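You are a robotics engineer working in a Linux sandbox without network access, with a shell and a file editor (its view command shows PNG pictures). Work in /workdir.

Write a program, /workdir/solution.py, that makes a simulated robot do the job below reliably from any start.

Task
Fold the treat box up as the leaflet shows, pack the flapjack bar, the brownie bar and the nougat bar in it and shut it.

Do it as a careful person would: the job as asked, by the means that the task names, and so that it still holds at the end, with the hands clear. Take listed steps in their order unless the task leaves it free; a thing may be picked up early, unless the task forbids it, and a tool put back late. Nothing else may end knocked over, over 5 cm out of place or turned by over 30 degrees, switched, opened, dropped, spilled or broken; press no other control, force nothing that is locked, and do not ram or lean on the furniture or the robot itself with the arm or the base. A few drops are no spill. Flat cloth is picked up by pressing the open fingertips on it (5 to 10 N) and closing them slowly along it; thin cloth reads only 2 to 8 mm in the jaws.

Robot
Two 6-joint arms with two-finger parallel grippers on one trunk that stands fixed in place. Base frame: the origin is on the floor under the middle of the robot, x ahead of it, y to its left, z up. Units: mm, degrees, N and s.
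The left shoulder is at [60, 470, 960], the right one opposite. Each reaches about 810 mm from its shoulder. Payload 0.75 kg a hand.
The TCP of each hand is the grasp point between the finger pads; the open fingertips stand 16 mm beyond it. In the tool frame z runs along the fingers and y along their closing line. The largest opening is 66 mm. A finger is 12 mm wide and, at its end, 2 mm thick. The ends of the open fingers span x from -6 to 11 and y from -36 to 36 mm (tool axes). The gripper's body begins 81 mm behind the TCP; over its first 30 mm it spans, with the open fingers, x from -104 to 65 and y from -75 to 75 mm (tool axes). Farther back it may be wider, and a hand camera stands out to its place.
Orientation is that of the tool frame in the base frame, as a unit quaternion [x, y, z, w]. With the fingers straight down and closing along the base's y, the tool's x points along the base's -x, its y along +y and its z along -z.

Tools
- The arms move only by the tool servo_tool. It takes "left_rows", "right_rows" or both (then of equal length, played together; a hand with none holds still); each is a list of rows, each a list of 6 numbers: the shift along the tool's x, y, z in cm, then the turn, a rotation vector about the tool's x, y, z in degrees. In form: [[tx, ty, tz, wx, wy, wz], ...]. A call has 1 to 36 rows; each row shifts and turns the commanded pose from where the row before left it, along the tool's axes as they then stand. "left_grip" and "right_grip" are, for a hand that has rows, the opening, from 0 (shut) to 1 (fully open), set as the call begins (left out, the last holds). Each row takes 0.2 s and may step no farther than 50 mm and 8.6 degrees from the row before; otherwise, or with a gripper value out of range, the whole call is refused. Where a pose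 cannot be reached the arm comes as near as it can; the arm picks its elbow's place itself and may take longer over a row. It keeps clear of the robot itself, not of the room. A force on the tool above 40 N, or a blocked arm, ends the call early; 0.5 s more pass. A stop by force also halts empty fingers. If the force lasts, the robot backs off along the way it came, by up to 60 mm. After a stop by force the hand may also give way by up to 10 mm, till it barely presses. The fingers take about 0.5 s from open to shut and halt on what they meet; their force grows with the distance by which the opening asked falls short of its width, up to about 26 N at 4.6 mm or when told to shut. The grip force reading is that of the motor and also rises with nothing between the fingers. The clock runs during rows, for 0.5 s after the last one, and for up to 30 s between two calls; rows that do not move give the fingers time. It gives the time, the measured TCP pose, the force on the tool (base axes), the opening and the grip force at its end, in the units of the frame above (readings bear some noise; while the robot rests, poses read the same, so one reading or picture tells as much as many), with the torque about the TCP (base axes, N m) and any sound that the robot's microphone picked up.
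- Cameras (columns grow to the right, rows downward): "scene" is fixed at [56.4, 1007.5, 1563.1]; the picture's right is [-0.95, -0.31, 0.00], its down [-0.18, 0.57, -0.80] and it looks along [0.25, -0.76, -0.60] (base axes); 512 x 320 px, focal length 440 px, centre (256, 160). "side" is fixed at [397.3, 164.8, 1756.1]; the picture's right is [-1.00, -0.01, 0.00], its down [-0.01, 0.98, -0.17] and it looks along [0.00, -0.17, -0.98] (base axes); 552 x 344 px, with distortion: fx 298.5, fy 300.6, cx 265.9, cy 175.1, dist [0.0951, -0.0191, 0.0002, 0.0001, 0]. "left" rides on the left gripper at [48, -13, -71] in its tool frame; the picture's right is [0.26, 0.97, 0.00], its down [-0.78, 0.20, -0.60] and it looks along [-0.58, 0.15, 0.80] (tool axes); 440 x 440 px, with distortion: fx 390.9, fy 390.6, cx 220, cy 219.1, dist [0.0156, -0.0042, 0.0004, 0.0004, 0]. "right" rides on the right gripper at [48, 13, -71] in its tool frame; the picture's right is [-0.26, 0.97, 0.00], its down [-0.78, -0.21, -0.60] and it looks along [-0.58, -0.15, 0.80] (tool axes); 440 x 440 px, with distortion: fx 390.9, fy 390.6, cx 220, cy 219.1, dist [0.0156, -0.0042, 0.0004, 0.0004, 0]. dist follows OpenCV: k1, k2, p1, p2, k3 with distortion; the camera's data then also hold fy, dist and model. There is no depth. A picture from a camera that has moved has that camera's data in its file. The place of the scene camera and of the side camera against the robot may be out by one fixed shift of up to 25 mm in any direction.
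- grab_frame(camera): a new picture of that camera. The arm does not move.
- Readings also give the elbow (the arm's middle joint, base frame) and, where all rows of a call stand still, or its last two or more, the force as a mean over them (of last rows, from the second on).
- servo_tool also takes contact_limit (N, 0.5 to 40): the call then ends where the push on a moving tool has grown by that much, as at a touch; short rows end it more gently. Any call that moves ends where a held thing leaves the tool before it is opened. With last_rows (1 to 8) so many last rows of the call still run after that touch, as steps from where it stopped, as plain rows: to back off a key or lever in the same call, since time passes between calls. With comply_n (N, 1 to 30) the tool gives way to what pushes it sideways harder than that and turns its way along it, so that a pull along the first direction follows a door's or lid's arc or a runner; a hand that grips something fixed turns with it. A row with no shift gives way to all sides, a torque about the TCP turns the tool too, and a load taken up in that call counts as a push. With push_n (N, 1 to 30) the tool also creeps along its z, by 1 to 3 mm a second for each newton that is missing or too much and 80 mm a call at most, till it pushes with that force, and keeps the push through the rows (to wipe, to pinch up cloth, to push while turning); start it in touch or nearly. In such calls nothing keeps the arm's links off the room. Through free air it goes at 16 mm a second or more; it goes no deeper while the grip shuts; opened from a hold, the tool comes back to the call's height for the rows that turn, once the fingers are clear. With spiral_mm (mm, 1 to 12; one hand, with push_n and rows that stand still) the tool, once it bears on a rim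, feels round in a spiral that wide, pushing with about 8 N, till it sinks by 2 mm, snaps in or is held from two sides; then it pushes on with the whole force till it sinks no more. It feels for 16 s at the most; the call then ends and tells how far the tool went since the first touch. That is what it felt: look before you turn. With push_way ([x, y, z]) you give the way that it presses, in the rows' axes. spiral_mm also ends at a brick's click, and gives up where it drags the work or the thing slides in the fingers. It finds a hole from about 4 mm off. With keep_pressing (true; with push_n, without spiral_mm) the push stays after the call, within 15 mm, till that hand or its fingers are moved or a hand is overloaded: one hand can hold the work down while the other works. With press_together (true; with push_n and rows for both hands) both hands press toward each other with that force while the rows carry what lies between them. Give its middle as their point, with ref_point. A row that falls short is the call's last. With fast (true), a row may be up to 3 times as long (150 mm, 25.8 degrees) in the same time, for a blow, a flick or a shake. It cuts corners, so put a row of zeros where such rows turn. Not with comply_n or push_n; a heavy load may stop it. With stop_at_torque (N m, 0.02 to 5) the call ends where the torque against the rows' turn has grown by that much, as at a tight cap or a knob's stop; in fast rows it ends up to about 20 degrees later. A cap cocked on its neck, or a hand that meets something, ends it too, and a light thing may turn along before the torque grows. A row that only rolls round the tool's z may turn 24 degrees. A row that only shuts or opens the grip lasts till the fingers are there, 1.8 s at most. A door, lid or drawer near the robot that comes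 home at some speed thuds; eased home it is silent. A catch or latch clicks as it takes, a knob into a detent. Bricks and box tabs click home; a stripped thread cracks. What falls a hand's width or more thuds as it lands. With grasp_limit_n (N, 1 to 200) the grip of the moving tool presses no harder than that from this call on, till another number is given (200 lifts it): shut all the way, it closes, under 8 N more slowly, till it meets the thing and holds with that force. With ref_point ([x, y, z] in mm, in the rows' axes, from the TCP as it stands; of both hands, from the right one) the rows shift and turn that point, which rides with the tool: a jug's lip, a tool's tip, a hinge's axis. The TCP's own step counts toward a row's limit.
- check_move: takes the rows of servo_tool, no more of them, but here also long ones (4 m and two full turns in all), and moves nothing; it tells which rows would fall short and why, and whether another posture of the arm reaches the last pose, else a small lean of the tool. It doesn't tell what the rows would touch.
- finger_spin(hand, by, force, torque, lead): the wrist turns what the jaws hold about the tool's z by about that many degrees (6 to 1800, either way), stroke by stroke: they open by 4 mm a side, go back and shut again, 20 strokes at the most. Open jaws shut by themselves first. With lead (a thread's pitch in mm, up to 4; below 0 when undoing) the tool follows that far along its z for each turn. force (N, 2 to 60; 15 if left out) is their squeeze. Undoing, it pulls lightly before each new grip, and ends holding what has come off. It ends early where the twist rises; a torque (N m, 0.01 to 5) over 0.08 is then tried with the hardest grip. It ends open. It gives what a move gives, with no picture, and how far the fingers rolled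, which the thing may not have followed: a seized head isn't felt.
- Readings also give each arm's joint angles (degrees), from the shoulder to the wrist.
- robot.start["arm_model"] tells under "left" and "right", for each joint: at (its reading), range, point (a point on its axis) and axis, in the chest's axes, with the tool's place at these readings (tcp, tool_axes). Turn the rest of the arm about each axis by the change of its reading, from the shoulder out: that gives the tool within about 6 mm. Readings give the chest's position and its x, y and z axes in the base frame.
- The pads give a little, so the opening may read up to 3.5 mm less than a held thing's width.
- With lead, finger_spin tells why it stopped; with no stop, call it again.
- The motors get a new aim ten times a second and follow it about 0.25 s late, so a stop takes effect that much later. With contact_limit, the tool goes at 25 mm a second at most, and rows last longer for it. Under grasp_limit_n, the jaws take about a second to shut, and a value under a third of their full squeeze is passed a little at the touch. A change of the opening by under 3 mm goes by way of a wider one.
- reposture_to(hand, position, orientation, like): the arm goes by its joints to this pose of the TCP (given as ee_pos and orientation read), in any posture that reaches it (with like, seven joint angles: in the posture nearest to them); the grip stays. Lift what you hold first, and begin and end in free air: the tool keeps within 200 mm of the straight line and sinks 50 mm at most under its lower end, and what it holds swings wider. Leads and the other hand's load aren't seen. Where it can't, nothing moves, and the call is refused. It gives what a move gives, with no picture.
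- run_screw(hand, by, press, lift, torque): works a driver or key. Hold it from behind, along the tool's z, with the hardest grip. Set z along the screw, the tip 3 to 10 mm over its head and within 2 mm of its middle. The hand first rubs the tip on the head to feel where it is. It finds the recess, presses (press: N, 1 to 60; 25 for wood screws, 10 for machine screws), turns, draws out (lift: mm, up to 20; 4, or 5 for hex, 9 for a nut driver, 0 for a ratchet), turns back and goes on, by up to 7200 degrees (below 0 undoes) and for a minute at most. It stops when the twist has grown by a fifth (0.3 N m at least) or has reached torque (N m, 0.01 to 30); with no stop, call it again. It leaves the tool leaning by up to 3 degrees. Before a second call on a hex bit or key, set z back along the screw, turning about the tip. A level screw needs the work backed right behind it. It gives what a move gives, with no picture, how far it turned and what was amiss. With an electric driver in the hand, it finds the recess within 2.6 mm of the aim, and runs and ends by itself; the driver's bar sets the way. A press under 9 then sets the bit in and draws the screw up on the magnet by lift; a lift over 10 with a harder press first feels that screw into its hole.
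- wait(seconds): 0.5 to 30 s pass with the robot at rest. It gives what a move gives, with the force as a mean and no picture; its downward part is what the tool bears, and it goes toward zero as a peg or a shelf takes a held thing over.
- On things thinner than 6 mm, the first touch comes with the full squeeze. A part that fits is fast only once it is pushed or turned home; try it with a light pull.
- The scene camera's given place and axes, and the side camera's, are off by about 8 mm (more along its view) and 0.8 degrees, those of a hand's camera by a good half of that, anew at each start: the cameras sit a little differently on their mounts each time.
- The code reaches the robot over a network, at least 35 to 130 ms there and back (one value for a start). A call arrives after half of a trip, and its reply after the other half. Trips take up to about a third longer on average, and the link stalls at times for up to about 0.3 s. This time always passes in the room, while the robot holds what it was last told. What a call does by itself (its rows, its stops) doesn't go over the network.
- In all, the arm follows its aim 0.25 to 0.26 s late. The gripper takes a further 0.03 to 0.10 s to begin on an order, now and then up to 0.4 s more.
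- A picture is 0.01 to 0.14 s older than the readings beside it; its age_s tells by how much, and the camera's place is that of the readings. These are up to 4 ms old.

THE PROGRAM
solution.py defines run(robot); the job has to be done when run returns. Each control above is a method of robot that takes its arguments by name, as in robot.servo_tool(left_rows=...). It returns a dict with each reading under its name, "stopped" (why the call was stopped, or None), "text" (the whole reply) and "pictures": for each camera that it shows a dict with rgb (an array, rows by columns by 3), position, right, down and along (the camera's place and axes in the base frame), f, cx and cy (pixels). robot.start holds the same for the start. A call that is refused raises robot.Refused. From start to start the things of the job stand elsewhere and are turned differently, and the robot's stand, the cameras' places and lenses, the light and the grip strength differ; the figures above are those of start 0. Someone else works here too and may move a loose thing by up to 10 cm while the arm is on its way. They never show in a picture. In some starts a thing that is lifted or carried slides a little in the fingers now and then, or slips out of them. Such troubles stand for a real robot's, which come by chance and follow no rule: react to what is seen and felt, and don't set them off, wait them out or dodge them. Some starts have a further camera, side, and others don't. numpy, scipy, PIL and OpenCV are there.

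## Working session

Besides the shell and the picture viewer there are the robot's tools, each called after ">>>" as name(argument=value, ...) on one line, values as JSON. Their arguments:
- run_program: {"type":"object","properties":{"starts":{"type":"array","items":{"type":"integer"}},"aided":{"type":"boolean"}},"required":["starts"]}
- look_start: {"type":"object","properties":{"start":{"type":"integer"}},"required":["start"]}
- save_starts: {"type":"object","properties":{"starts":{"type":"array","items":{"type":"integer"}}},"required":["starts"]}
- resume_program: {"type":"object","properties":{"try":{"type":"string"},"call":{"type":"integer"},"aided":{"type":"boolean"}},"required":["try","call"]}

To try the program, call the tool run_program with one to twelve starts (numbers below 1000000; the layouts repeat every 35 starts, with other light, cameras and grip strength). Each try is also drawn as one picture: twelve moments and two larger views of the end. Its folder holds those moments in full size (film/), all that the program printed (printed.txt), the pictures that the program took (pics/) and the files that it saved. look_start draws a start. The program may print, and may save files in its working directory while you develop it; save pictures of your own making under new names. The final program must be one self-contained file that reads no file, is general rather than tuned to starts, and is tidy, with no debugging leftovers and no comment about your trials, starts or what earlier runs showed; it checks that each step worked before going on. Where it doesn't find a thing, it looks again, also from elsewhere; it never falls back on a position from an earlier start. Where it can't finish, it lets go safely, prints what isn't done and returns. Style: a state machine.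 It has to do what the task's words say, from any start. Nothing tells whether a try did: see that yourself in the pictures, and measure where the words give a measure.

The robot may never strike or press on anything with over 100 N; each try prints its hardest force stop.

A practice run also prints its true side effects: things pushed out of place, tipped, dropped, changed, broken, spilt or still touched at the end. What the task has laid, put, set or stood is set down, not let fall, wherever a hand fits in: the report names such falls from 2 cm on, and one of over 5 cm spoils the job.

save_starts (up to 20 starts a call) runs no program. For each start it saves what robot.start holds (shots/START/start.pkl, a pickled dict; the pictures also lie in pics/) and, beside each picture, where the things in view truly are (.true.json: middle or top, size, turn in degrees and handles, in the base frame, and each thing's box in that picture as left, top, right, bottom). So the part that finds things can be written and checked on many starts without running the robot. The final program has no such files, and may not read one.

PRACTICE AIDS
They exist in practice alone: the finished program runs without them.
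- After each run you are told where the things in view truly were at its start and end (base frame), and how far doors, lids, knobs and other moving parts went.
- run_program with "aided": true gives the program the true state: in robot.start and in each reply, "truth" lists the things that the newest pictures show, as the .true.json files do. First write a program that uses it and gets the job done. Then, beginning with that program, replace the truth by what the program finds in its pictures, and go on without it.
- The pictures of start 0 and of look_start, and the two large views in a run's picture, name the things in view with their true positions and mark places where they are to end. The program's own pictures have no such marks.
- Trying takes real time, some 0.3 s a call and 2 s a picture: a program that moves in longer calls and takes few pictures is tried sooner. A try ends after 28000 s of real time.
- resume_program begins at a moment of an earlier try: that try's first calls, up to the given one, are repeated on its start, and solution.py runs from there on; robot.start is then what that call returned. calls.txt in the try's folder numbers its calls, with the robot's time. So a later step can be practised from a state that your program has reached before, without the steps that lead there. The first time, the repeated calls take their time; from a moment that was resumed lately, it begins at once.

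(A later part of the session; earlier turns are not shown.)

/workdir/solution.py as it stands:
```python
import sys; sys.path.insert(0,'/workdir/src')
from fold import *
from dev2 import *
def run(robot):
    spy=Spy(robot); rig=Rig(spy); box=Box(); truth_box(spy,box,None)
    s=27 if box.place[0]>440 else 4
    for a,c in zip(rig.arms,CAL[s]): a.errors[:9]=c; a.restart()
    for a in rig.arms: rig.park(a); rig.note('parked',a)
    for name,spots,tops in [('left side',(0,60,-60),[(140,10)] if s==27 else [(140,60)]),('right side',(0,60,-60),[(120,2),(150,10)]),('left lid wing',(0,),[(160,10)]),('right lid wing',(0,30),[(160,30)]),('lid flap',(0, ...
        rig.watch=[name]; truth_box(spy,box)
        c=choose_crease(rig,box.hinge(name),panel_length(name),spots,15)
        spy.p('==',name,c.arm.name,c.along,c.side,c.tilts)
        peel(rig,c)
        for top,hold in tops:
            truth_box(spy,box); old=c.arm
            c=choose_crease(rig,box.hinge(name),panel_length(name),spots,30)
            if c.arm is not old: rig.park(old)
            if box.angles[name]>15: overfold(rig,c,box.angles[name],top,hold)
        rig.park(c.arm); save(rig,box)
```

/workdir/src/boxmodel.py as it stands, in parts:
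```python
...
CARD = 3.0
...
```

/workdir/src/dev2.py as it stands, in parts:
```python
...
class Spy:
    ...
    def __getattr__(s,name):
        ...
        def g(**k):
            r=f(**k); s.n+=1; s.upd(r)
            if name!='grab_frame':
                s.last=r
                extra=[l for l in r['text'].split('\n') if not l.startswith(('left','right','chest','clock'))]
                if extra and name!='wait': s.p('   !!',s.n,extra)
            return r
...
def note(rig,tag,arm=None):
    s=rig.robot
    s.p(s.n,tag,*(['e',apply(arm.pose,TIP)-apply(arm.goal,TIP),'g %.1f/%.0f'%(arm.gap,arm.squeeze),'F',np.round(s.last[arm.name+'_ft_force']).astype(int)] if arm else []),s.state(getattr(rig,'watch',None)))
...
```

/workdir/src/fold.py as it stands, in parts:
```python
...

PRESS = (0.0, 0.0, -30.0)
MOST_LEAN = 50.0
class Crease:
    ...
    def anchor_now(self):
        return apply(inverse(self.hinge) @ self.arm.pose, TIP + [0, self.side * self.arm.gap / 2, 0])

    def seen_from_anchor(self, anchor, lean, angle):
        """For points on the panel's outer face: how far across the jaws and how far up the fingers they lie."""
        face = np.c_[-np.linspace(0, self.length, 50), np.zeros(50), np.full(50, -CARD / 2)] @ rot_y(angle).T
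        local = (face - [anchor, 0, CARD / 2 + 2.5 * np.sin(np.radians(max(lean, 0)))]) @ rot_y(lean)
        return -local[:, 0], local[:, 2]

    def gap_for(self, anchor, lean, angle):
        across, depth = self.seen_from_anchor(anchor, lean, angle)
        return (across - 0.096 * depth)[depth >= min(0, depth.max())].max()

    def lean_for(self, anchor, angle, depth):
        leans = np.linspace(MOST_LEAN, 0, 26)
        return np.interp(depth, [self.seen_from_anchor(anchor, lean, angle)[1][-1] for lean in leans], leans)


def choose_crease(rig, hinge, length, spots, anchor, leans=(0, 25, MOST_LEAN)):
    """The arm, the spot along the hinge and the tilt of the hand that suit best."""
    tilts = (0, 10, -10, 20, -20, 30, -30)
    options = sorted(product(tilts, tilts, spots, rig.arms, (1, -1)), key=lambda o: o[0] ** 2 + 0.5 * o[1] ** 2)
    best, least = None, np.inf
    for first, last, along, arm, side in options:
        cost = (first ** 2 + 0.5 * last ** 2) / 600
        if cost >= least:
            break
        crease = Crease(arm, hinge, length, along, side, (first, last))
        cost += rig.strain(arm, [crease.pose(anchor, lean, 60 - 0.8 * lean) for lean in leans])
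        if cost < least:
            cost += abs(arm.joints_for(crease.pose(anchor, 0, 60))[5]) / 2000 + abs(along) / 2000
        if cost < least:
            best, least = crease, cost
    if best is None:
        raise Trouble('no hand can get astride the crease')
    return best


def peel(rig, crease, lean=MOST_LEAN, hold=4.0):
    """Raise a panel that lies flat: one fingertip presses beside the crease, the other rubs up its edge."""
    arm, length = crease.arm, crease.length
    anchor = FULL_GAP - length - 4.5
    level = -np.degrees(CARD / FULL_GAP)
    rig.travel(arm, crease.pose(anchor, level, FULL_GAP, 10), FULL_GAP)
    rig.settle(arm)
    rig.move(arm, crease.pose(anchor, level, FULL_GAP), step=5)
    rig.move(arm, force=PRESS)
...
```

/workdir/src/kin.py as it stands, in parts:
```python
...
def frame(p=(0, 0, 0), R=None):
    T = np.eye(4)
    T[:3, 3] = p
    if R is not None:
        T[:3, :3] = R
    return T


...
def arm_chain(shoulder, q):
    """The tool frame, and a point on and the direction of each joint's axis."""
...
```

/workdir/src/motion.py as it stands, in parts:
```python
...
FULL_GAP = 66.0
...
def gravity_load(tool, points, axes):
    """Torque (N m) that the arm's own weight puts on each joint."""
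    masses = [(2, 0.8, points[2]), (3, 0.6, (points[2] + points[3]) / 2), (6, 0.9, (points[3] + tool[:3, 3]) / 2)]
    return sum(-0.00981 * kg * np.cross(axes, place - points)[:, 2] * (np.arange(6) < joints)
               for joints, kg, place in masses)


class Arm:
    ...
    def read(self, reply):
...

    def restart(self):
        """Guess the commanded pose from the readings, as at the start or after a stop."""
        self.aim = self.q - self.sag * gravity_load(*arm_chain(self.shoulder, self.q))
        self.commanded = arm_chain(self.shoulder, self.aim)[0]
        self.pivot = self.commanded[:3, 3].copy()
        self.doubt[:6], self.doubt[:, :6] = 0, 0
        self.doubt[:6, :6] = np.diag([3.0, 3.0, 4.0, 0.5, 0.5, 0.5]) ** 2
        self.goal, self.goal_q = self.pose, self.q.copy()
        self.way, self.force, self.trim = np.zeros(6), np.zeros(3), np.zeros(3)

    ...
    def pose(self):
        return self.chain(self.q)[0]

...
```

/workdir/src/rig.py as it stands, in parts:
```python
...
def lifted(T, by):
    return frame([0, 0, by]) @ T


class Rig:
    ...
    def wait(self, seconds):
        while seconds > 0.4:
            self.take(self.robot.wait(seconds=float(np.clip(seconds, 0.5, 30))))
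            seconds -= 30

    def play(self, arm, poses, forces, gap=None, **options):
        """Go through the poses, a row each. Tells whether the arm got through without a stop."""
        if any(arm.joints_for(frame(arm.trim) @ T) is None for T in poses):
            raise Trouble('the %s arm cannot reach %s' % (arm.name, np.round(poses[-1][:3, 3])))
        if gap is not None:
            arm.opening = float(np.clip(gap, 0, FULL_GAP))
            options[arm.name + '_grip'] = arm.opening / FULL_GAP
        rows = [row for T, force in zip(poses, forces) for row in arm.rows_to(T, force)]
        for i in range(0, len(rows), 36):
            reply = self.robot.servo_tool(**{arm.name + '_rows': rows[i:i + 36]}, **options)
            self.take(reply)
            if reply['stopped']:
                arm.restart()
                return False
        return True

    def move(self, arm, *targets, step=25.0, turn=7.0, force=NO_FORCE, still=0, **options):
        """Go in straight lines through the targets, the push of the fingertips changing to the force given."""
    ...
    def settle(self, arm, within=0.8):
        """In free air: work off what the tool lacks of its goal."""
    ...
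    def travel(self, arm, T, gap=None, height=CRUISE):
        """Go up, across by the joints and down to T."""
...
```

```bash
cd /workdir && for s in 27 4; do cat runs/017_start$s/out.txt | cut -c1-170; echo; done
```

```text
1 parked e [-1.4 -1.3  1.3] g 66.1/0 F [10 -3  3] [447, 51] 0 
2 parked e [-1.6 -1.2  0.4] g 66.1/0 F [8 3 3] [447, 51] 0 
== left side left 60 -1 (0, -20)
9 pressed e [-0.8  0.5 -0. ] g 66.1/0 F [ 2  1 27] [447, 51] 0 L=0
10 shut e [-1.2  0.3  0. ] g 59.2/12 F [-4  4 26] [445, 51] 0 L=0
11 peeled 53.5 e [-7.2 -1.  -3.3] g 44.5/11 F [-13   9  27] [447, 50] 0 L=52
12 held e [-6.6 -1.4 -3.2] g 44.5/10 F [-10   7  27] [448, 50] 0 L=52
   !! 13 ['stopped in row 4 (left hand): the held thing left the tool; the commanded pose is now the measured one']
15 released e [-2.8 -0.6 -4. ] g 65.7/0 F [-2  1 -5] [449, 50] 0 L=27
23 pressed c 18 depth 14 e [ 1.3  1.4 -0.4] g 65.0/0 F [ 0 -1 28] [449, 50] 0 L=27
24 to 46 lean 17 gap 57.7 c 17.4 e [ 0.3  0.7 -0.8] g 56.9/0 F [-10   9  27] [448, 50] 0 L=48
25 to 65 lean 31 gap 53.1 c 16.7 e [ 0.1  0.1 -1.4] g 50.4/0 F [-10   7  28] [448, 50] 0 L=68
26 to 83 lean 45 gap 47.3 c 16.4 e [ 0.3 -1.  -1.8] g 42.7/0 F [-10   6  29] [448, 50] 0 L=89
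27 to 102 lean 50 gap 37.2 c 18.8 e [ 2.8 -1.6 -1.9] g 32.0/0 F [-9  6 27] [448, 50] 0 L=110
28 to 121 lean 50 gap 22.8 c 15.7 e [ 0.1 -0.7 -2.3] g 16.7/0 F [-10   7  30] [448, 50] 0 L=127
29 to 140 lean 50 gap 10.1 c 16.5 e [-0.5 -1.6  0.1] g 8.3/3 F [-18   8  34] [451, 48] 0 L=134
30 held e [ 0.9 -2.1  0.2] g 7.7/3 F [-10   4  31] [453, 47] 0 L=134
   !! 31 ['stops so far: 1, the hardest at 46 N', 'stopped in row 2 (left hand): the force on the tool passed its limit at 46 N (the readings are from after the stop); th
   !! 32 ['stops so far: 1, the hardest at 46 N']
   !! 33 ['stops so far: 1, the hardest at 46 N']
33 released e [ 1.6  6.6 -8.4] g 21.6/1 F [-11   5   2] [486, 66] -6 tilt5 L=99
   !! 34 ['stops so far: 1, the hardest at 46 N']
   !! 35 ['stops so far: 1, the hardest at 46 N']
## checkpoint 35

1 parked e [-0.4 -0.5 -0.5] g 66.0/0 F [ 9 -2  4] [401, 48] 4 
2 parked e [-0.7 -1.4 -2. ] g 66.0/0 F [8 3 3] [401, 48] 4 
== left side left 60 1 (0, -10)
9 pressed e [ 0.7 -1.3 -0.3] g 65.7/0 F [-2  2 25] [401, 48] 4 L=0
10 shut e [-1.8 -1.6 -0.1] g 61.1/12 F [-3  5 24] [399, 48] 4 L=0
11 peeled 54.4 e [-9.8 -1.5 -4. ] g 44.6/13 F [-12  10  28] [400, 48] 4 L=53
12 held e [-9.  -1.9 -3.8] g 44.6/13 F [-10   6  26] [400, 48] 4 L=53
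   !! 13 ['stopped in row 4 (left hand): the held thing left the tool; the commanded pose is now the measured one']
15 released e [-3.1 -1.  -2.5] g 65.7/0 F [-2  1 -5] [404, 47] 4 L=28
22 pressed c 18 depth 15 e [ 0.3  0.9 -0.6] g 65.3/0 F [ 0 -1 27] [404, 47] 4 L=28
23 to 46 lean 17 gap 57.7 c 16.0 e [-1.4  0.6 -1.1] g 56.8/1 F [-8  7 25] [402, 47] 4 L=46
   !! 24 ['stops so far: 1, the hardest at 43 N', 'stopped in row 2 (left hand): the force on the tool passed its limit at 43 N (the readings are from after the stop); th
24 to 65 lean 30 gap 53.0 c 13.9 e [0. 0. 0.] g 60.1/0 F [ 0 -1  1] [402, 47] 4 L=29
   !! 25 ['stops so far: 1, the hardest at 43 N']
25 to 84 lean 44 gap 47.1 c 8.1 e [-7.4 -1.2 -2.4] g 41.2/0 F [-14  10  32] [402, 47] 4 L=29
   !! 26 ['stops so far: 1, the hardest at 43 N']
26 to 102 lean 50 gap 37.3 c 8.1 e [-7.6 -1.  -2.8] g 31.0/0 F [-14  10  33] [402, 47] 4 L=29
   !! 27 ['stops so far: 1, the hardest at 43 N']
27 to 121 lean 50 gap 22.9 c 7.0 e [-8.4 -1.  -3.1] g 15.8/0 F [-15   9  32] [402, 47] 4 L=29
   !! 28 ['stops so far: 1, the hardest at 43 N']
28 to 140 lean 50 gap 10.2 c 6.8 e [-8.7 -1.1 -3.2] g 3.3/0 F [-15  10  33] [402, 47] 4 L=29
30 held e [-4.6 -2.6 -2.8] g 3.6/0 F [-5  2 30] [405, 44] 3 L=29
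   !! 31 ['stops so far: 1, the hardest at 43 N']
   !! 32 ['stops so far: 1, the hardest at 43 N']
   !! 33 ['stops so far: 1, the hardest at 43 N']
33 released e [-0.5  1.9 -3.6] g 57.4/0 F [-1  1 -4] [407, 43] 3 L=29
   !! 34 ['stops so far: 1, the hardest at 43 N']
   !! 35 ['stops so far: 1, the hardest at 43 N']
## checkpoint 35
== right side left -60 -1 (10, 0)
   !! 37 ['stops so far: 1, the hardest at 43 N']
   !! 38 ['stops so far: 1, the hardest at 43 N']
   !! 39 ['stops so far: 1, the hardest at 43 N']
   !! 40 ['stops so far: 1, the hardest at 43 N']
   !! 41 ['stops so far: 1, the hardest at 43 N']
   !! 42 ['stops so far: 1, the hardest at 43 N']
42 pressed e [ 2.  -0.2  0.4] g 65.7/0 F [-11   8  25] [407, 43] 3 R=0
   !! 43 ['stops so far: 1, the hardest at 43 N']
43 shut e [3.6 0.  0.6] g 59.4/11 F [14 -9 15] [410, 44] 3 R=0
   !! 44 ['stops so far: 2, the hardest at 43 N', 'stopped in row 21 (left hand): the force on the tool passed its limit at 40 N (the readings are from after the stop); t
44 peeled 53.6 e [0. 0. 0.] g 0.0/0 F [-2  1  1] [416, 46] 2 R=4
   !! 45 ['stops so far: 2, the hardest at 43 N']
   !! 46 ['stops so far: 2, the hardest at 43 N']
   !! 47 ['stops so far: 2, the hardest at 43 N']
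47 released e [-0.8  1.  -3.2] g 66.0/0 F [ 5 -8 -4] [406, 44] 4 R=4
   !! 50 ['stops so far: 2, the hardest at 43 N']
## checkpoint 50
== left lid wing left 0 1 (0, 0)
   !! 52 ['stops so far: 2, the hardest at 43 N']
   !! 53 ['stops so far: 2, the hardest at 43 N']
   !! 54 ['stops so far: 2, the hardest at 43 N']
   !! 55 ['stops so far: 2, the hardest at 43 N']
   !! 56 ['stops so far: 2, the hardest at 43 N']
   !! 57 ['stops so far: 2, the hardest at 43 N']
57 pressed e [-0.   1.  -0.4] g 65.3/0 F [-1  2 29] [406, 44] 4 LW=0
   !! 58 ['stops so far: 2, the hardest at 43 N']
58 shut e [-2.3  0.9 -0.7] g 61.1/12 F [-9  5 34] [405, 45] 4 LW=0
   !! 59 ['stops so far: 2, the hardest at 43 N']
59 peeled 48.5 e [-8.5 -1.3 -2.6] g 41.9/11 F [-17   5  33] [405, 45] 4 LW=68
60 held e [-8.4 -1.6 -2.6] g 41.9/11 F [-15   5  31] [405, 44] 4 LW=68
   !! 61 ['stops so far: 2, the hardest at 43 N', 'stopped in row 4 (left hand): the held thing left the tool; the commanded pose is now the measured one']
   !! 62 ['stops so far: 2, the hardest at 43 N']
   !! 63 ['stops so far: 2, the hardest at 43 N']
63 released e [-2.3 -0.6 -1.8] g 66.0/0 F [ 0  1 -4] [414, 41] 2 LW=36
   !! 65 ['stops so far: 2, the hardest at 43 N']
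   !! 66 ['stops so far: 2, the hardest at 43 N']
   !! 67 ['stops so far: 2, the hardest at 43 N']
   !! 68 ['stops so far: 2, the hardest at 43 N']
   !! 69 ['stops so far: 2, the hardest at 43 N']
   !! 70 ['stops so far: 2, the hardest at 43 N']
70 pressed c 28 depth 16 e [ 0.1  1.  -0.5] g 65.3/0 F [-2  4 31] [414, 41] 2 LW=36
   !! 71 ['stops so far: 2, the hardest at 43 N']
71 to 54 lean 13 gap 56.8 c 25.0 e [-2.4  0.8 -0.7] g 55.4/0 F [-10   6  31] [413, 41] 2 LW=54
   !! 72 ['stops so far: 2, the hardest at 43 N']
72 to 71 lean 22 gap 50.9 c 24.4 e [-2.4  0.6 -1.3] g 47.9/0 F [-10   6  30] [413, 41] 2 LW=74
   !! 73 ['stops so far: 2, the hardest at 43 N']
73 to 89 lean 31 gap 43.5 c 22.1 e [-3.8  0.4 -2. ] g 38.6/0 F [-12   6  31] [414, 41] 2 LW=88
   !! 74 ['stops so far: 2, the hardest at 43 N']
74 to 107 lean 39 gap 34.9 c 21.6 e [-4.4  0.3 -2.2] g 29.7/0 F [-12   6  31] [414, 41] 2 LW=107
   !! 75 ['stops so far: 2, the hardest at 43 N']
75 to 125 lean 47 gap 25.1 c 20.4 e [-5.5 -0.  -2.5] g 19.1/0 F [-14   6  32] [414, 41] 2 LW=126
   !! 76 ['stops so far: 2, the hardest at 43 N']
76 to 142 lean 50 gap 15.9 c 18.7 e [-7.4 -0.3 -2.8] g 9.9/0 F [-16   7  33] [414, 41] 2 LW=144
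   !! 77 ['stops so far: 3, the hardest at 46 N', 'stopped in row 2 (left hand): the force on the tool passed its limit at 46 N (the readings are from after the stop); th
77 to 160 lean 0 gap 27.7 c 19.3 e [0. 0. 0.] g 16.8/1 F [-3  1  3] [416, 40] 2 LW=125
78 held e [ 0.4  0.1 -0.4] g 16.8/2 F [-2  1  3] [416, 40] 2 LW=126
   !! 79 ['stops so far: 3, the hardest at 46 N']
   !! 80 ['stops so far: 3, the hardest at 46 N']
   !! 81 ['stops so far: 3, the hardest at 46 N']
81 released e [-0.6  1.3 -4.3] g 51.8/0 F [ 0  0 -5] [420, 37] 1 LW=77
   !! 82 ['stops so far: 3, the hardest at 46 N']
   !! 83 ['stops so far: 3, the hardest at 46 N']
## checkpoint 83
== right lid wing left 30 -1 (0, 0)
   !! 85 ['stops so far: 3, the hardest at 46 N']
   !! 86 ['stops so far: 3, the hardest at 46 N']
   !! 87 ['stops so far: 3, the hardest at 46 N']
   !! 88 ['stops so far: 3, the hardest at 46 N']
   !! 89 ['stops so far: 3, the hardest at 46 N']
   !! 90 ['stops so far: 3, the hardest at 46 N']
90 pressed e [ 1.2 -0.6  0.7] g 65.7/0 F [-2  1 27] [420, 37] 1 RW=1
   !! 91 ['stops so far: 3, the hardest at 46 N']
91 shut e [ 1.8 -0.2  0.5] g 59.7/12 F [ 8 -3 17] [420, 37] 1 RW=1
   !! 92 ['stops so far: 3, the hardest at 46 N']
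92 peeled 48.1 e [-12.4   0.1 -19.3] g 0.0/26 F [ 1 -1 15] [419, 38] 2 RW=15
   !! 93 ['stops so far: 3, the hardest at 46 N']
   !! 94 ['stops so far: 3, the hardest at 46 N']
   !! 95 ['stops so far: 3, the hardest at 46 N']
95 released e [ 0.7 -1.2  1. ] g 65.7/0 F [ 5 -4 -4] [419, 38] 2 RW=15
   !! 97 ['stops so far: 3, the hardest at 46 N']
## checkpoint 97
== lid flap left 0 -1 (0, 0)
   !! 99 ['stops so far: 3, the hardest at 46 N']
   !! 100 ['stops so far: 3, the hardest at 46 N']
   !! 101 ['stops so far: 3, the hardest at 46 N']
   !! 102 ['stops so far: 3, the hardest at 46 N']
   !! 103 ['stops so far: 3, the hardest at 46 N']
   !! 104 ['stops so far: 3, the hardest at 46 N']
104 pressed e [-0.8  1.5  0.2] g 65.0/0 F [-3 -1 30] [419, 38] 2 flap=0
   !! 105 ['stops so far: 3, the hardest at 46 N']
105 shut e [-0.8  4.5 -0.1] g 56.4/12 F [-8  5 30] [419, 41] 2 flap=0
   !! 106 ['stops so far: 3, the hardest at 46 N']
106 peeled 47.0 e [ 0.1 13.  -3.9] g 36.6/6 F [-9 11 29] [419, 39] 2 flap=54
107 held e [ 0.4 12.5 -3.9] g 36.6/13 F [-8 12 29] [420, 39] 2 flap=54
   !! 108 ['stops so far: 3, the hardest at 46 N']
   !! 109 ['stops so far: 3, the hardest at 46 N']
   !! 110 ['stops so far: 3, the hardest at 46 N']
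110 released e [-1.9  2.  -1.3] g 66.0/0 F [ 0  1 -4] [419, 33] 2 flap=27
   !! 112 ['stops so far: 3, the hardest at 46 N']
   !! 113 ['stops so far: 3, the hardest at 46 N']
   !! 114 ['stops so far: 3, the hardest at 46 N']
114 pressed c 25 depth 11 e [ 0.5 -1.1 -0.5] g 65.7/0 F [-3  1 29] [419, 33] 2 flap=27
   !! 115 ['stops so far: 3, the hardest at 46 N']
115 to 46 lean 15 gap 57.6 c 24.2 e [ 0.4  0.9 -0.8] g 57.4/3 F [-7  5 28] [419, 35] 2 flap=45
   !! 116 ['stops so far: 3, the hardest at 46 N']
116 to 64 lean 25 gap 52.4 c 21.7 e [ 0.3  2.6 -1.3] g 50.5/0 F [-8  7 29] [419, 34] 2 flap=62
   !! 117 ['stops so far: 3, the hardest at 46 N']
117 to 83 lean 36 gap 45.8 c 19.1 e [ 0.2  5.  -1.8] g 43.2/0 F [-8  9 30] [420, 31] 2 flap=74
   !! 118 ['stops so far: 3, the hardest at 46 N']
118 to 101 lean 47 gap 38.0 c 16.5 e [-0.1  7.8 -1.4] g 35.6/5 F [-11  11  32] [420, 24] 2 flap=79
   !! 119 ['stops so far: 4, the hardest at 46 N', 'stopped in row 1 (left hand): the force on the tool passed its limit at 41 N (the readings are from after the stop); t
119 to 120 lean 50 gap 27.0 c 9.3 e [0. 0. 0.] g 18.8/14 F [ 3 -3  6] [423, 26] 2 flap=88
120 held e [ 1.1 -0.6 -1.5] g 24.8/2 F [ 2 -2  5] [423, 20] 2 flap=75
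   !! 121 ['stops so far: 4, the hardest at 46 N']
   !! 122 ['stops so far: 4, the hardest at 46 N']
   !! 123 ['stops so far: 4, the hardest at 46 N']
123 released e [-2.7  2.4 -7.3] g 59.7/0 F [-2  0 -4] [423, 20] 2 flap=42
   !! 125 ['stops so far: 4, the hardest at 46 N']
   !! 126 ['stops so far: 4, the hardest at 46 N']
   !! 127 ['stops so far: 4, the hardest at 46 N']
   !! 128 ['stops so far: 4, the hardest at 46 N']
   !! 129 ['stops so far: 4, the hardest at 46 N']
   !! 130 ['stops so far: 4, the hardest at 46 N']
   !! 131 ['stops so far: 4, the hardest at 46 N']
131 pressed c 31 depth 14 e [ 0.1 -0.  -0.7] g 65.3/0 F [ 1  0 28] [423, 20] 2 flap=42
   !! 132 ['stops so far: 4, the hardest at 46 N']
132 to 60 lean 18 gap 57.7 c 29.2 e [-0.4  0.4 -1.4] g 55.1/0 F [-8  5 27] [423, 21] 2 flap=62
   !! 133 ['stops so far: 4, the hardest at 46 N']
133 to 78 lean 27 gap 50.8 c 28.4 e [ 0.1  1.2 -1.7] g 47.9/0 F [-7  6 29] [423, 21] 2 flap=80
   !! 134 ['stops so far: 4, the hardest at 46 N']
134 to 97 lean 35 gap 42.4 c 26.3 e [ 0.   2.7 -2. ] g 37.6/0 F [-7  7 27] [423, 19] 2 flap=97
   !! 135 ['stops so far: 4, the hardest at 46 N']
135 to 115 lean 43 gap 32.6 c 25.3 e [ 0.1  3.5 -2.6] g 27.1/0 F [-7  8 28] [423, 20] 2 flap=116
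   !! 136 ['stops so far: 4, the hardest at 46 N']
136 to 133 lean 48 gap 21.6 c 23.8 e [ 0.   5.1 -2.8] g 15.8/0 F [-8  9 29] [423, 20] 2 flap=136
   !! 137 ['stops so far: 4, the hardest at 46 N']
137 to 152 lean 46 gap 13.6 c 22.5 e [-0.2  6.4 -2.4] g 8.2/0 F [ 2  0 19] [423, 20] 2 flap=156
   !! 138 ['stops so far: 4, the hardest at 46 N']
138 to 170 lean 0 gap 30.2 c 27.5 e [ 2.2  2.  -0.1] g 27.7/5 F [ 8 -2 14] [423, 20] 2 flap=91
139 held e [ 1.5  2.2 -0.1] g 27.4/4 F [ 4 -1 14] [423, 20] 2 flap=91
   !! 140 ['stops so far: 4, the hardest at 46 N']
   !! 141 ['stops so far: 4, the hardest at 46 N']
   !! 142 ['stops so far: 4, the hardest at 46 N']
142 released e [-0.7  0.3 -0.6] g 51.5/0 F [-2  1 -4] [423, 15] 2 flap=82
   !! 143 ['stops so far: 4, the hardest at 46 N']
   !! 144 ['stops so far: 4, the hardest at 46 N']
## checkpoint 144
```

```bash
cd /workdir && python3 - <<'E'
s=open('src/fold.py').read()
s=s.replace("PRESS = (0.0, 0.0, -30.0)","PRESS = (0.0, 0.0, -21.0)")
a=s.index("    def lean_for"); b=s.index("def choose_crease")
s=s[:a]+'''    def lean_for(self, anchor, angle, depth):
        """The lean at which the panel's edge lies so far up the fingers."""
        across, height = [v[-1] for v in self.seen_from_anchor(anchor, 0, angle)]
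        reach = np.clip((depth + 1) / np.hypot(across, height), -1, 1)
        return np.clip(np.degrees(np.arccos(reach) - np.arctan2(across, height)), 0, MOST_LEAN)


'''+s[b:]
s=s[:s.index("def peel")]+'''def peel(rig, crease, hold=5.0):
    """Raise a panel that lies flat: one fingertip presses beside the crease, the other rubs up its edge."""
    arm, length = crease.arm, crease.length
    anchor = FULL_GAP - length - 4.0
    level = -np.degrees(CARD / FULL_GAP)
    rig.travel(arm, crease.pose(anchor, level, FULL_GAP, 10), FULL_GAP)
    rig.settle(arm)
    rig.move(arm, crease.pose(anchor, level, FULL_GAP), step=5)
    rig.move(arm, force=PRESS)
    rig.move(arm, crease.pose(anchor, level, FULL_GAP - 5), force=PRESS, gap=0, grasp_limit_n=11, still=4)
    rig.note('shut', arm)
    span = arm.gap + 1.0
    anchor = span - length
    held = length < arm.gap < FULL_GAP - 0.5
    if held:
        crease.hinge = crease.hinge @ frame([*(crease.anchor_now()[:2] - [anchor, 0]), 0])
    for leans, squeeze in ((np.arange(0, 16, 2.5), 11), (np.arange(18, 34, 3.0), 7), (np.arange(36, MOST_LEAN + 1, 3.5), 4)):
        if held:
            turned = np.radians(leans - level)
            gaps = anchor * np.cos(turned) + np.sqrt(length ** 2 - (anchor * np.sin(turned)) ** 2) - 1.0
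            held = rig.move(arm, *[crease.pose(anchor, a, g) for a, g in zip(leans, gaps)], force=PRESS, grasp_limit_n=squeeze)
            held = held and arm.gap > length - 8
            rig.note('peeled %.1f' % gaps[-1], arm)
    if held:
        rig.wait(hold)
    rig.move(arm, arm.goal @ frame([0, -3 * crease.side, 0]), force=(0, 0, -8), gap=arm.gap + 6, grasp_limit_n=200)
    rig.move(arm)
    rig.move(arm, lifted(arm.goal, 25) @ frame([0, 0, -35]))
    rig.note('released', arm)
    return held


def overfold(rig, crease, angle, top, hold):
    """Fold a panel that stands at some angle on to a greater one, and hold it there so that the crease sets."""
    arm = crease.arm
    anchor = min(FULL_GAP - 5.0 - crease.length * np.cos(np.radians(min(angle, 90))), 42)
    depth = max(crease.length - 0.7 * anchor - 12, 15)
    lean = crease.lean_for(anchor, angle, depth)
    while lean > 3 and crease.gap_for(anchor, lean, angle) > FULL_GAP - 5:
        lean -= 1
    stages = [(angle, lean, min(crease.gap_for(anchor, lean, angle) + 8, FULL_GAP))]
    for a in np.linspace(angle, top, int((top - angle) / 20) + 2)[1:]:
        lean = np.clip(crease.lean_for(anchor, a, depth), lean, lean + 16)
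        stages.append((a, lean, crease.gap_for(anchor, lean, a)))
    begin = crease.pose(anchor, *stages[0][1:])
    rig.travel(arm, begin @ frame([0, 0, -45]), stages[0][2])
    rig.settle(arm)
    rig.move(arm, begin, step=12)
    rig.move(arm, force=PRESS)
    rig.note('pressed c %.0f depth %.0f' % (anchor, depth), arm)
    for a, lean, gap in stages[1:]:
        rig.move(arm, crease.pose(anchor, lean, gap), force=PRESS, gap=gap, turn=4)
        rig.note('to %.0f lean %.0f gap %.1f' % (a, lean, gap), arm)
    rig.wait(hold)
    rig.note('held', arm)
    for a, lean, gap in stages[-2::-1]:
        rig.move(arm, crease.pose(anchor, lean, gap), force=(0, 0, -10), gap=gap, turn=5)
        if a < 0.5 * top:
            break
    rig.move(arm)
    rig.move(arm, arm.goal @ frame([0, 0, -50]))
    rig.note('released', arm)
'''
open('src/fold.py','w').write(s)
s=open('src/dev2.py').read()
s=s.replace("'chest','clock')","'chest','clock','stops so')")
open('src/dev2.py','w').write(s)
s=open('src/motion.py').read()
s=s.replace('''    def restart(self):
        """Guess the commanded pose from the readings, as at the start or after a stop."""
        self.aim = self.q - self.sag * gravity_load(*arm_chain(self.shoulder, self.q))
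''','''    def restart(self, sunk=1.0):
        """Guess the commanded pose from the readings and the share of its sag by which the arm has sunk."""
        self.aim = self.q - sunk * self.sag * gravity_load(*arm_chain(self.shoulder, self.q))
''')
open('src/motion.py','w').write(s)
s=open('src/rig.py').read()
s=s.replace("arm.restart()","arm.restart(0.4)")
open('src/rig.py','w').write(s)
s=open('solution.py').read()
a=s.index("[('left side'"); b=s.index(":\n        rig.watch")
s=s[:a]+"[('left side',(0,60,-60),[(135,10)] if s==27 else [(135,60)]),('right side',(0,60,-60),[(135,20)]),('left lid wing',(0,),[(160,10)]),('right lid wing',(0,30),[(160,30)]),('lid flap',(0,50,-50),[(160,90 if s==4 else 20)])]"+s[b:]
open('solution.py','w').write(s)
E
```

```text
(no output)
```

>>> run_program(starts=[4,27], aided=true)

```text
start 4: the program ran to its end; ended at 229 s after 95 calls; force stops 0; side effects: none; picture: runs/018_start4/film.png
truly, at the start (base frame, mm): treat box middle [401.0, 48.0, 741.0], turned 4.0 degrees; flapjack bar middle [337.0, -173.0, 752.0], turned 42.0 degrees; treat box inside top [401.0, 50.0, 743.0], turned 4.0 degrees; brownie bar middle [468.0, -188.0, 752.0], turned 67.0 degrees; nougat bar middle [657.0, -158.0, 749.0], turned 159.0 degrees; treat box left side middle [280.0, 40.0, 741.0], turned to 0.0 degrees (shut 90.0, open 0.0); treat box left back ear middle [273.0, 150.0, 741.0], turned to 0.0 degrees (shut 90.0, open 0.0); treat box back wall middle [394.0, 159.0, 741.0], turned to 0.0 degrees (shut 90.0, open 0.0); treat box inner wall middle [412.0, -116.0, 741.0], turned to -0.0 degrees (shut 90.0, open 0.0); treat box front wall middle [408.0, -62.0, 742.0], turned to 0.0 degrees (shut 90.0, open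 0.0); treat box left front ear middle [288.0, -72.0, 741.0], turned to -0.0 degrees (shut 90.0, open 0.0); treat box wall top middle [410.0, -90.0, 742.0], turned to -0.0 degrees (shut 90.0, open 0.0); treat box left lid wing middle [276.0, 260.0, 741.0], turned to 0.0 degrees (shut 90.0, open 0.0); treat box lid middle [386.0, 264.0, 741.0], turned to 0.0 degrees (shut 90.0, open 0.0); treat box right side middle [521.0, 56.0, 741.0], turned to -0.0 degrees (shut 90.0, open 0.0); treat box right back ear middle [514.0, 166.0, 741.0], turned to 0.0 degrees (shut 90.0, open 0.0)
truly, at the end (base frame, mm): treat box middle [399.0, 55.0, 742.0], turned 4.0 degrees; flapjack bar middle [337.0, -173.0, 752.0], turned 42.0 degrees; treat box inside top [399.0, 57.0, 743.0], turned 4.0 degrees; brownie bar middle [468.0, -188.0, 750.0], turned 68.0 degrees; nougat bar middle [657.0, -158.0, 749.0], turned 159.0 degrees; treat box lid flap middle [375.0, 370.0, 749.0], turned to 23.0 degrees (shut 90.0, open 0.0); treat box right lid wing middle [492.0, 283.0, 742.0], turned to 2.3 degrees (shut 90.0, open 0.0); thumb screw middle [465.0, 565.0, 763.0], turned 90.0 degrees; thumb screw middle [525.0, 565.0, 763.0], turned 90.0 degrees; treat box lid middle [382.0, 271.0, 741.0], turned to 0.0 degrees (shut 90.0, open 0.0); treat box right back ear middle [510.0, 175.0, 745.0], turned to 0.0 degrees (shut 90.0, open 0.0); treat box back wall middle [391.0, 166.0, 742.0], turned to -0.0 degrees (shut 90.0, open 0.0); treat box left lid wing middle [272.0, 266.0, 746.0], turned to 13.8 degrees (shut 90.0, open 0.0); parts pad middle [465.0, 640.0, 750.0], turned -90.0 degrees; camera cover middle [493.0, 670.0, 755.0], turned -90.0 degrees; treat box inner wall middle [412.0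, -109.0, 742.0], turned to -0.0 degrees (shut 90.0, open 0.0)
truly, parts that move: treat box left side turns from 90 (shut) to 0 (open) degrees: 0 at the start, 0 to 21.4 on the way, 5.5 at the end; treat box left back ear turns from 90 (shut) to 0 (open) degrees: 0 at the start, 0 to 0.1 on the way, 0.1 at the end; treat box back wall turns from 90 (shut) to 0 (open) degrees: 0 at the start, -0.2 to 0.2 on the way, -0 at the end; treat box inner wall turns from 90 (shut) to 0 (open) degrees: -0 at the start, -0 to -0 on the way, -0 at the end; treat box front wall turns from 90 (shut) to 0 (open) degrees: 0 at the start, 0 to 0 on the way, 0 at the end; treat box left front ear turns from 90 (shut) to 0 (open) degrees: -0 at the start, -0 to -0 on the way, -0 at the end; treat box wall top turns from 90 (shut) to 0 (open) degrees: -0 at the start, -0 to -0 on the way, 0 at the end; treat box left lid wing turns from 90 (shut) to 0 (open) degrees: 0 at the start, 0 to 26.9 on the way, 13.8 at the end

start 27: the program ran to its end; ended at 123 s after 79 calls; force stops 0; side effects: none; picture: runs/018_start27/film.png
truly, at the start (base frame, mm): treat box middle [447.0, 51.0, 741.0], turned 0.0 degrees; flapjack bar middle [320.0, -190.0, 750.0], turned -71.0 degrees; treat box inside top [447.0, 52.0, 743.0], turned 0.0 degrees; brownie bar middle [450.0, -221.0, 750.0], turned -124.0 degrees; nougat bar middle [565.0, -273.0, 749.0], turned -108.0 degrees; treat box left side middle [326.0, 51.0, 741.0], turned to 0.0 degrees (shut 90.0, open 0.0); treat box left front ear middle [325.0, -61.0, 741.0], turned to -0.0 degrees (shut 90.0, open 0.0); treat box front wall middle [446.0, -60.0, 741.0], turned to -0.0 degrees (shut 90.0, open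 0.0); treat box wall top middle [446.0, -88.0, 741.0], turned to -0.0 degrees (shut 90.0, open 0.0); treat box left back ear middle [327.0, 161.0, 741.0], turned to 0.0 degrees (shut 90.0, open 0.0); treat box inner wall middle [446.0, -114.0, 741.0], turned to 0.0 degrees (shut 90.0, open 0.0); treat box back wall middle [447.0, 161.0, 741.0], turned to -0.0 degrees (shut 90.0, open 0.0); treat box right side middle [567.0, 50.0, 741.0], turned to 0.0 degrees (shut 90.0, open 0.0); treat box right front ear middle [566.0, -63.0, 741.0], turned to -0.0 degrees (shut 90.0, open 0.0); treat box left lid wing middle [337.0, 271.0, 741.0], turned to 0.0 degrees (shut 90.0, open 0.0); treat box right back ear middle [568.0, 160.0, 741.0], turned to 0.0 degrees (shut 90.0, open 0.0)
truly, at the end (base frame, mm): treat box middle [440.0, 71.0, 742.0], turned 2.0 degrees; flapjack bar middle [320.0, -190.0, 750.0], turned -71.0 degrees; treat box inside top [440.0, 72.0, 743.0], turned 2.0 degrees; brownie bar middle [450.0, -221.0, 750.0], turned -124.0 degrees; nougat bar middle [565.0, -273.0, 749.0], turned -108.0 degrees; thumb screw middle [465.0, 465.0, 763.0], turned 90.0 degrees; thumb screw middle [525.0, 465.0, 763.0], turned 90.0 degrees; treat box lid flap middle [431.0, 387.0, 746.0], turned to 14.4 degrees (shut 90.0, open 0.0); treat box right lid wing middle [544.0, 293.0, 742.0], turned to 2.9 degrees (shut 90.0, open 0.0); treat box lid middle [434.0, 287.0, 741.0], turned to 0.0 degrees (shut 90.0, open 0.0); parts pad middle [465.0, 540.0, 750.0], turned -90.0 degrees; camera cover middle [493.0, 570.0, 755.0], turned -90.0 degrees; treat box left lid wing middle [324.0, 287.0, 746.0], turned to 14.5 degrees (shut 90.0, open 0.0); face plate middle [390.0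, 570.0, 761.0], turned -90.0 degrees; treat box back wall middle [437.0, 181.0, 742.0], turned to -0.0 degrees (shut 90.0, open 0.0); treat box right back ear middle [558.0, 184.0, 742.0], turned to 0.2 degrees (shut 90.0, open 0.0)
truly, parts that move: treat box left side turns from 90 (shut) to 0 (open) degrees: 0 at the start, 0 to 0.4 on the way, 0.4 at the end; treat box left front ear turns from 90 (shut) to 0 (open) degrees: -0 at the start, -0 to -0 on the way, -0 at the end; treat box front wall turns from 90 (shut) to 0 (open) degrees: -0 at the start, -0 to 0.2 on the way, 0.1 at the end; treat box wall top turns from 90 (shut) to 0 (open) degrees: -0 at the start, -0 to -0 on the way, -0 at the end; treat box left back ear turns from 90 (shut) to 0 (open) degrees: 0 at the start, 0 to 0.1 on the way, 0.1 at the end; treat box inner wall turns from 90 (shut) to 0 (open) degrees: 0 at the start, 0 to 0 on the way, -0 at the end; treat box back wall turns from 90 (shut) to 0 (open) degrees: -0 at the start, -0.1 to 0.1 on the way, -0 at the end; treat box right side turns from 90 (shut) to 0 (open) degrees: 0 at the start, 0 to 0.2 on the way, 0.2 at the end
```

```bash
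cd /workdir && for s in 27; do cat runs/018_start$s/out.txt | sed 's/F \[[^]]*\]//' | cut -c1-170; echo; done; grep -e held -e == -e released -e '!!' runs/018_start4/out.txt | sed 's/F \[[^]]*\]//'| cut -c1-150
```

```text
1 parked e [-1.  -0.2  1.3] g 66.1/0  [447, 51] 0 
2 parked e [-2.3 -1.6  0.8] g 66.1/0  [447, 51] 0 
== left side left 60 -1 (0, -20)
10 shut e [-0.5  0.4 -0.2] g 60.7/9  [446, 50] 0 L=0
11 peeled 59.9 e [ 3.  -0.3 -2.1] g 49.7/0  [445, 50] 0 L=0
12 peeled 57.5 e [  0.8   4.5 -12. ] g 12.2/0  [430, 54] -1 L=0
15 released e [-2.9 -2.3 -0.4] g 18.5/0  [431, 53] -1 L=0
## checkpoint 17
== right side left -60 -1 (20, 0)
25 shut e [1.8 1.7 0.7] g 59.9/8  [432, 53] 0 R=0
26 peeled 59.2 e [-5.1  0.8 -1.9] g 48.8/0  [432, 54] 0 R=0
27 peeled 57.0 e [-10.9   1.8 -11.7] g 15.7/0  [438, 54] 0 R=0
30 released e [ 2.3  2.2 -1.5] g 21.4/0  [441, 54] 0 R=0
## checkpoint 32
== left lid wing left 0 1 (0, 0)
40 shut e [-0.6  0.8 -0.3] g 61.6/9  [441, 55] 0 LW=0
41 peeled 60.0 e [ 0.   0.1 -0.6] g 59.6/9  [441, 54] 0 LW=27
42 peeled 55.2 e [ 4.4  0.8 -6. ] g 34.0/0  [439, 56] 1 LW=14
43 peeled 48.6 e [  0.3   2.6 -15.7] g 5.6/0  [436, 58] 1 LW=14
46 released e [ 0.7  1.  -1.7] g 12.1/0  [436, 58] 1 LW=14
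## checkpoint 48
== right lid wing left 0 -1 (0, -10)
56 shut e [2.6 0.8 0.6] g 59.6/9  [438, 58] 1 RW=1
57 peeled 58.2 e [-4.9  0.9 -1.7] g 49.5/0  [438, 58] 2 RW=3
58 peeled 54.0 e [-12.2   3.8 -11.7] g 0.0/20  [441, 60] 1 RW=3
61 released e [ 0.7  3.7 -0.3] g 5.9/0  [441, 60] 1 RW=3
## checkpoint 63
== lid flap left 0 -1 (0, 0)
71 shut e [-1.5  3.4  0. ] g 61.6/9  [442, 63] 1 flap=0
72 peeled 59.9 e [ 0.1  0.1 -0.5] g 59.4/9  [442, 63] 1 flap=27
73 peeled 55.1 e [-0.2 -6.2 -5.9] g 35.1/0  [441, 65] 1 flap=14
74 peeled 48.3 e [ -4.9  -1.4 -16.8] g 0.0/0  [440, 71] 2 flap=14
77 released e [ 1.2 -0.3 -1. ] g 5.9/0  [440, 71] 2 flap=14
## checkpoint 79

== left side left 60 1 (0, -10)
15 released e [-0.1  0.1 -0. ] g 39.3/0  [393, 52] 5 L=5
== right side left -60 -1 (0, 0)
30 released e [ 0.6 -1.7 -0.3] g 42.9/0  [395, 53] 5 R=8
== left lid wing left 0 1 (0, 0)
45 released e [-0.8 -1.  -0.5] g 18.8/0  [392, 54] 5 LW=14
== right lid wing left 30 -1 (0, 0)
57 released e [-0.7  1.2 -1.1] g 13.5/0  [397, 57] 5 RW=2
== lid flap left 0 -1 (0, 0)
72 released e [0.8 0.  0. ] g 29.7/0  [397, 59] 4 flap=22
86 held e [ 1.6  3.9 -2. ] g 3.0/0  [399, 60] 4 flap=23
93 released e [ 0.9 -1.7 -0.4] g 51.2/0  [399, 55] 4 flap=23
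```

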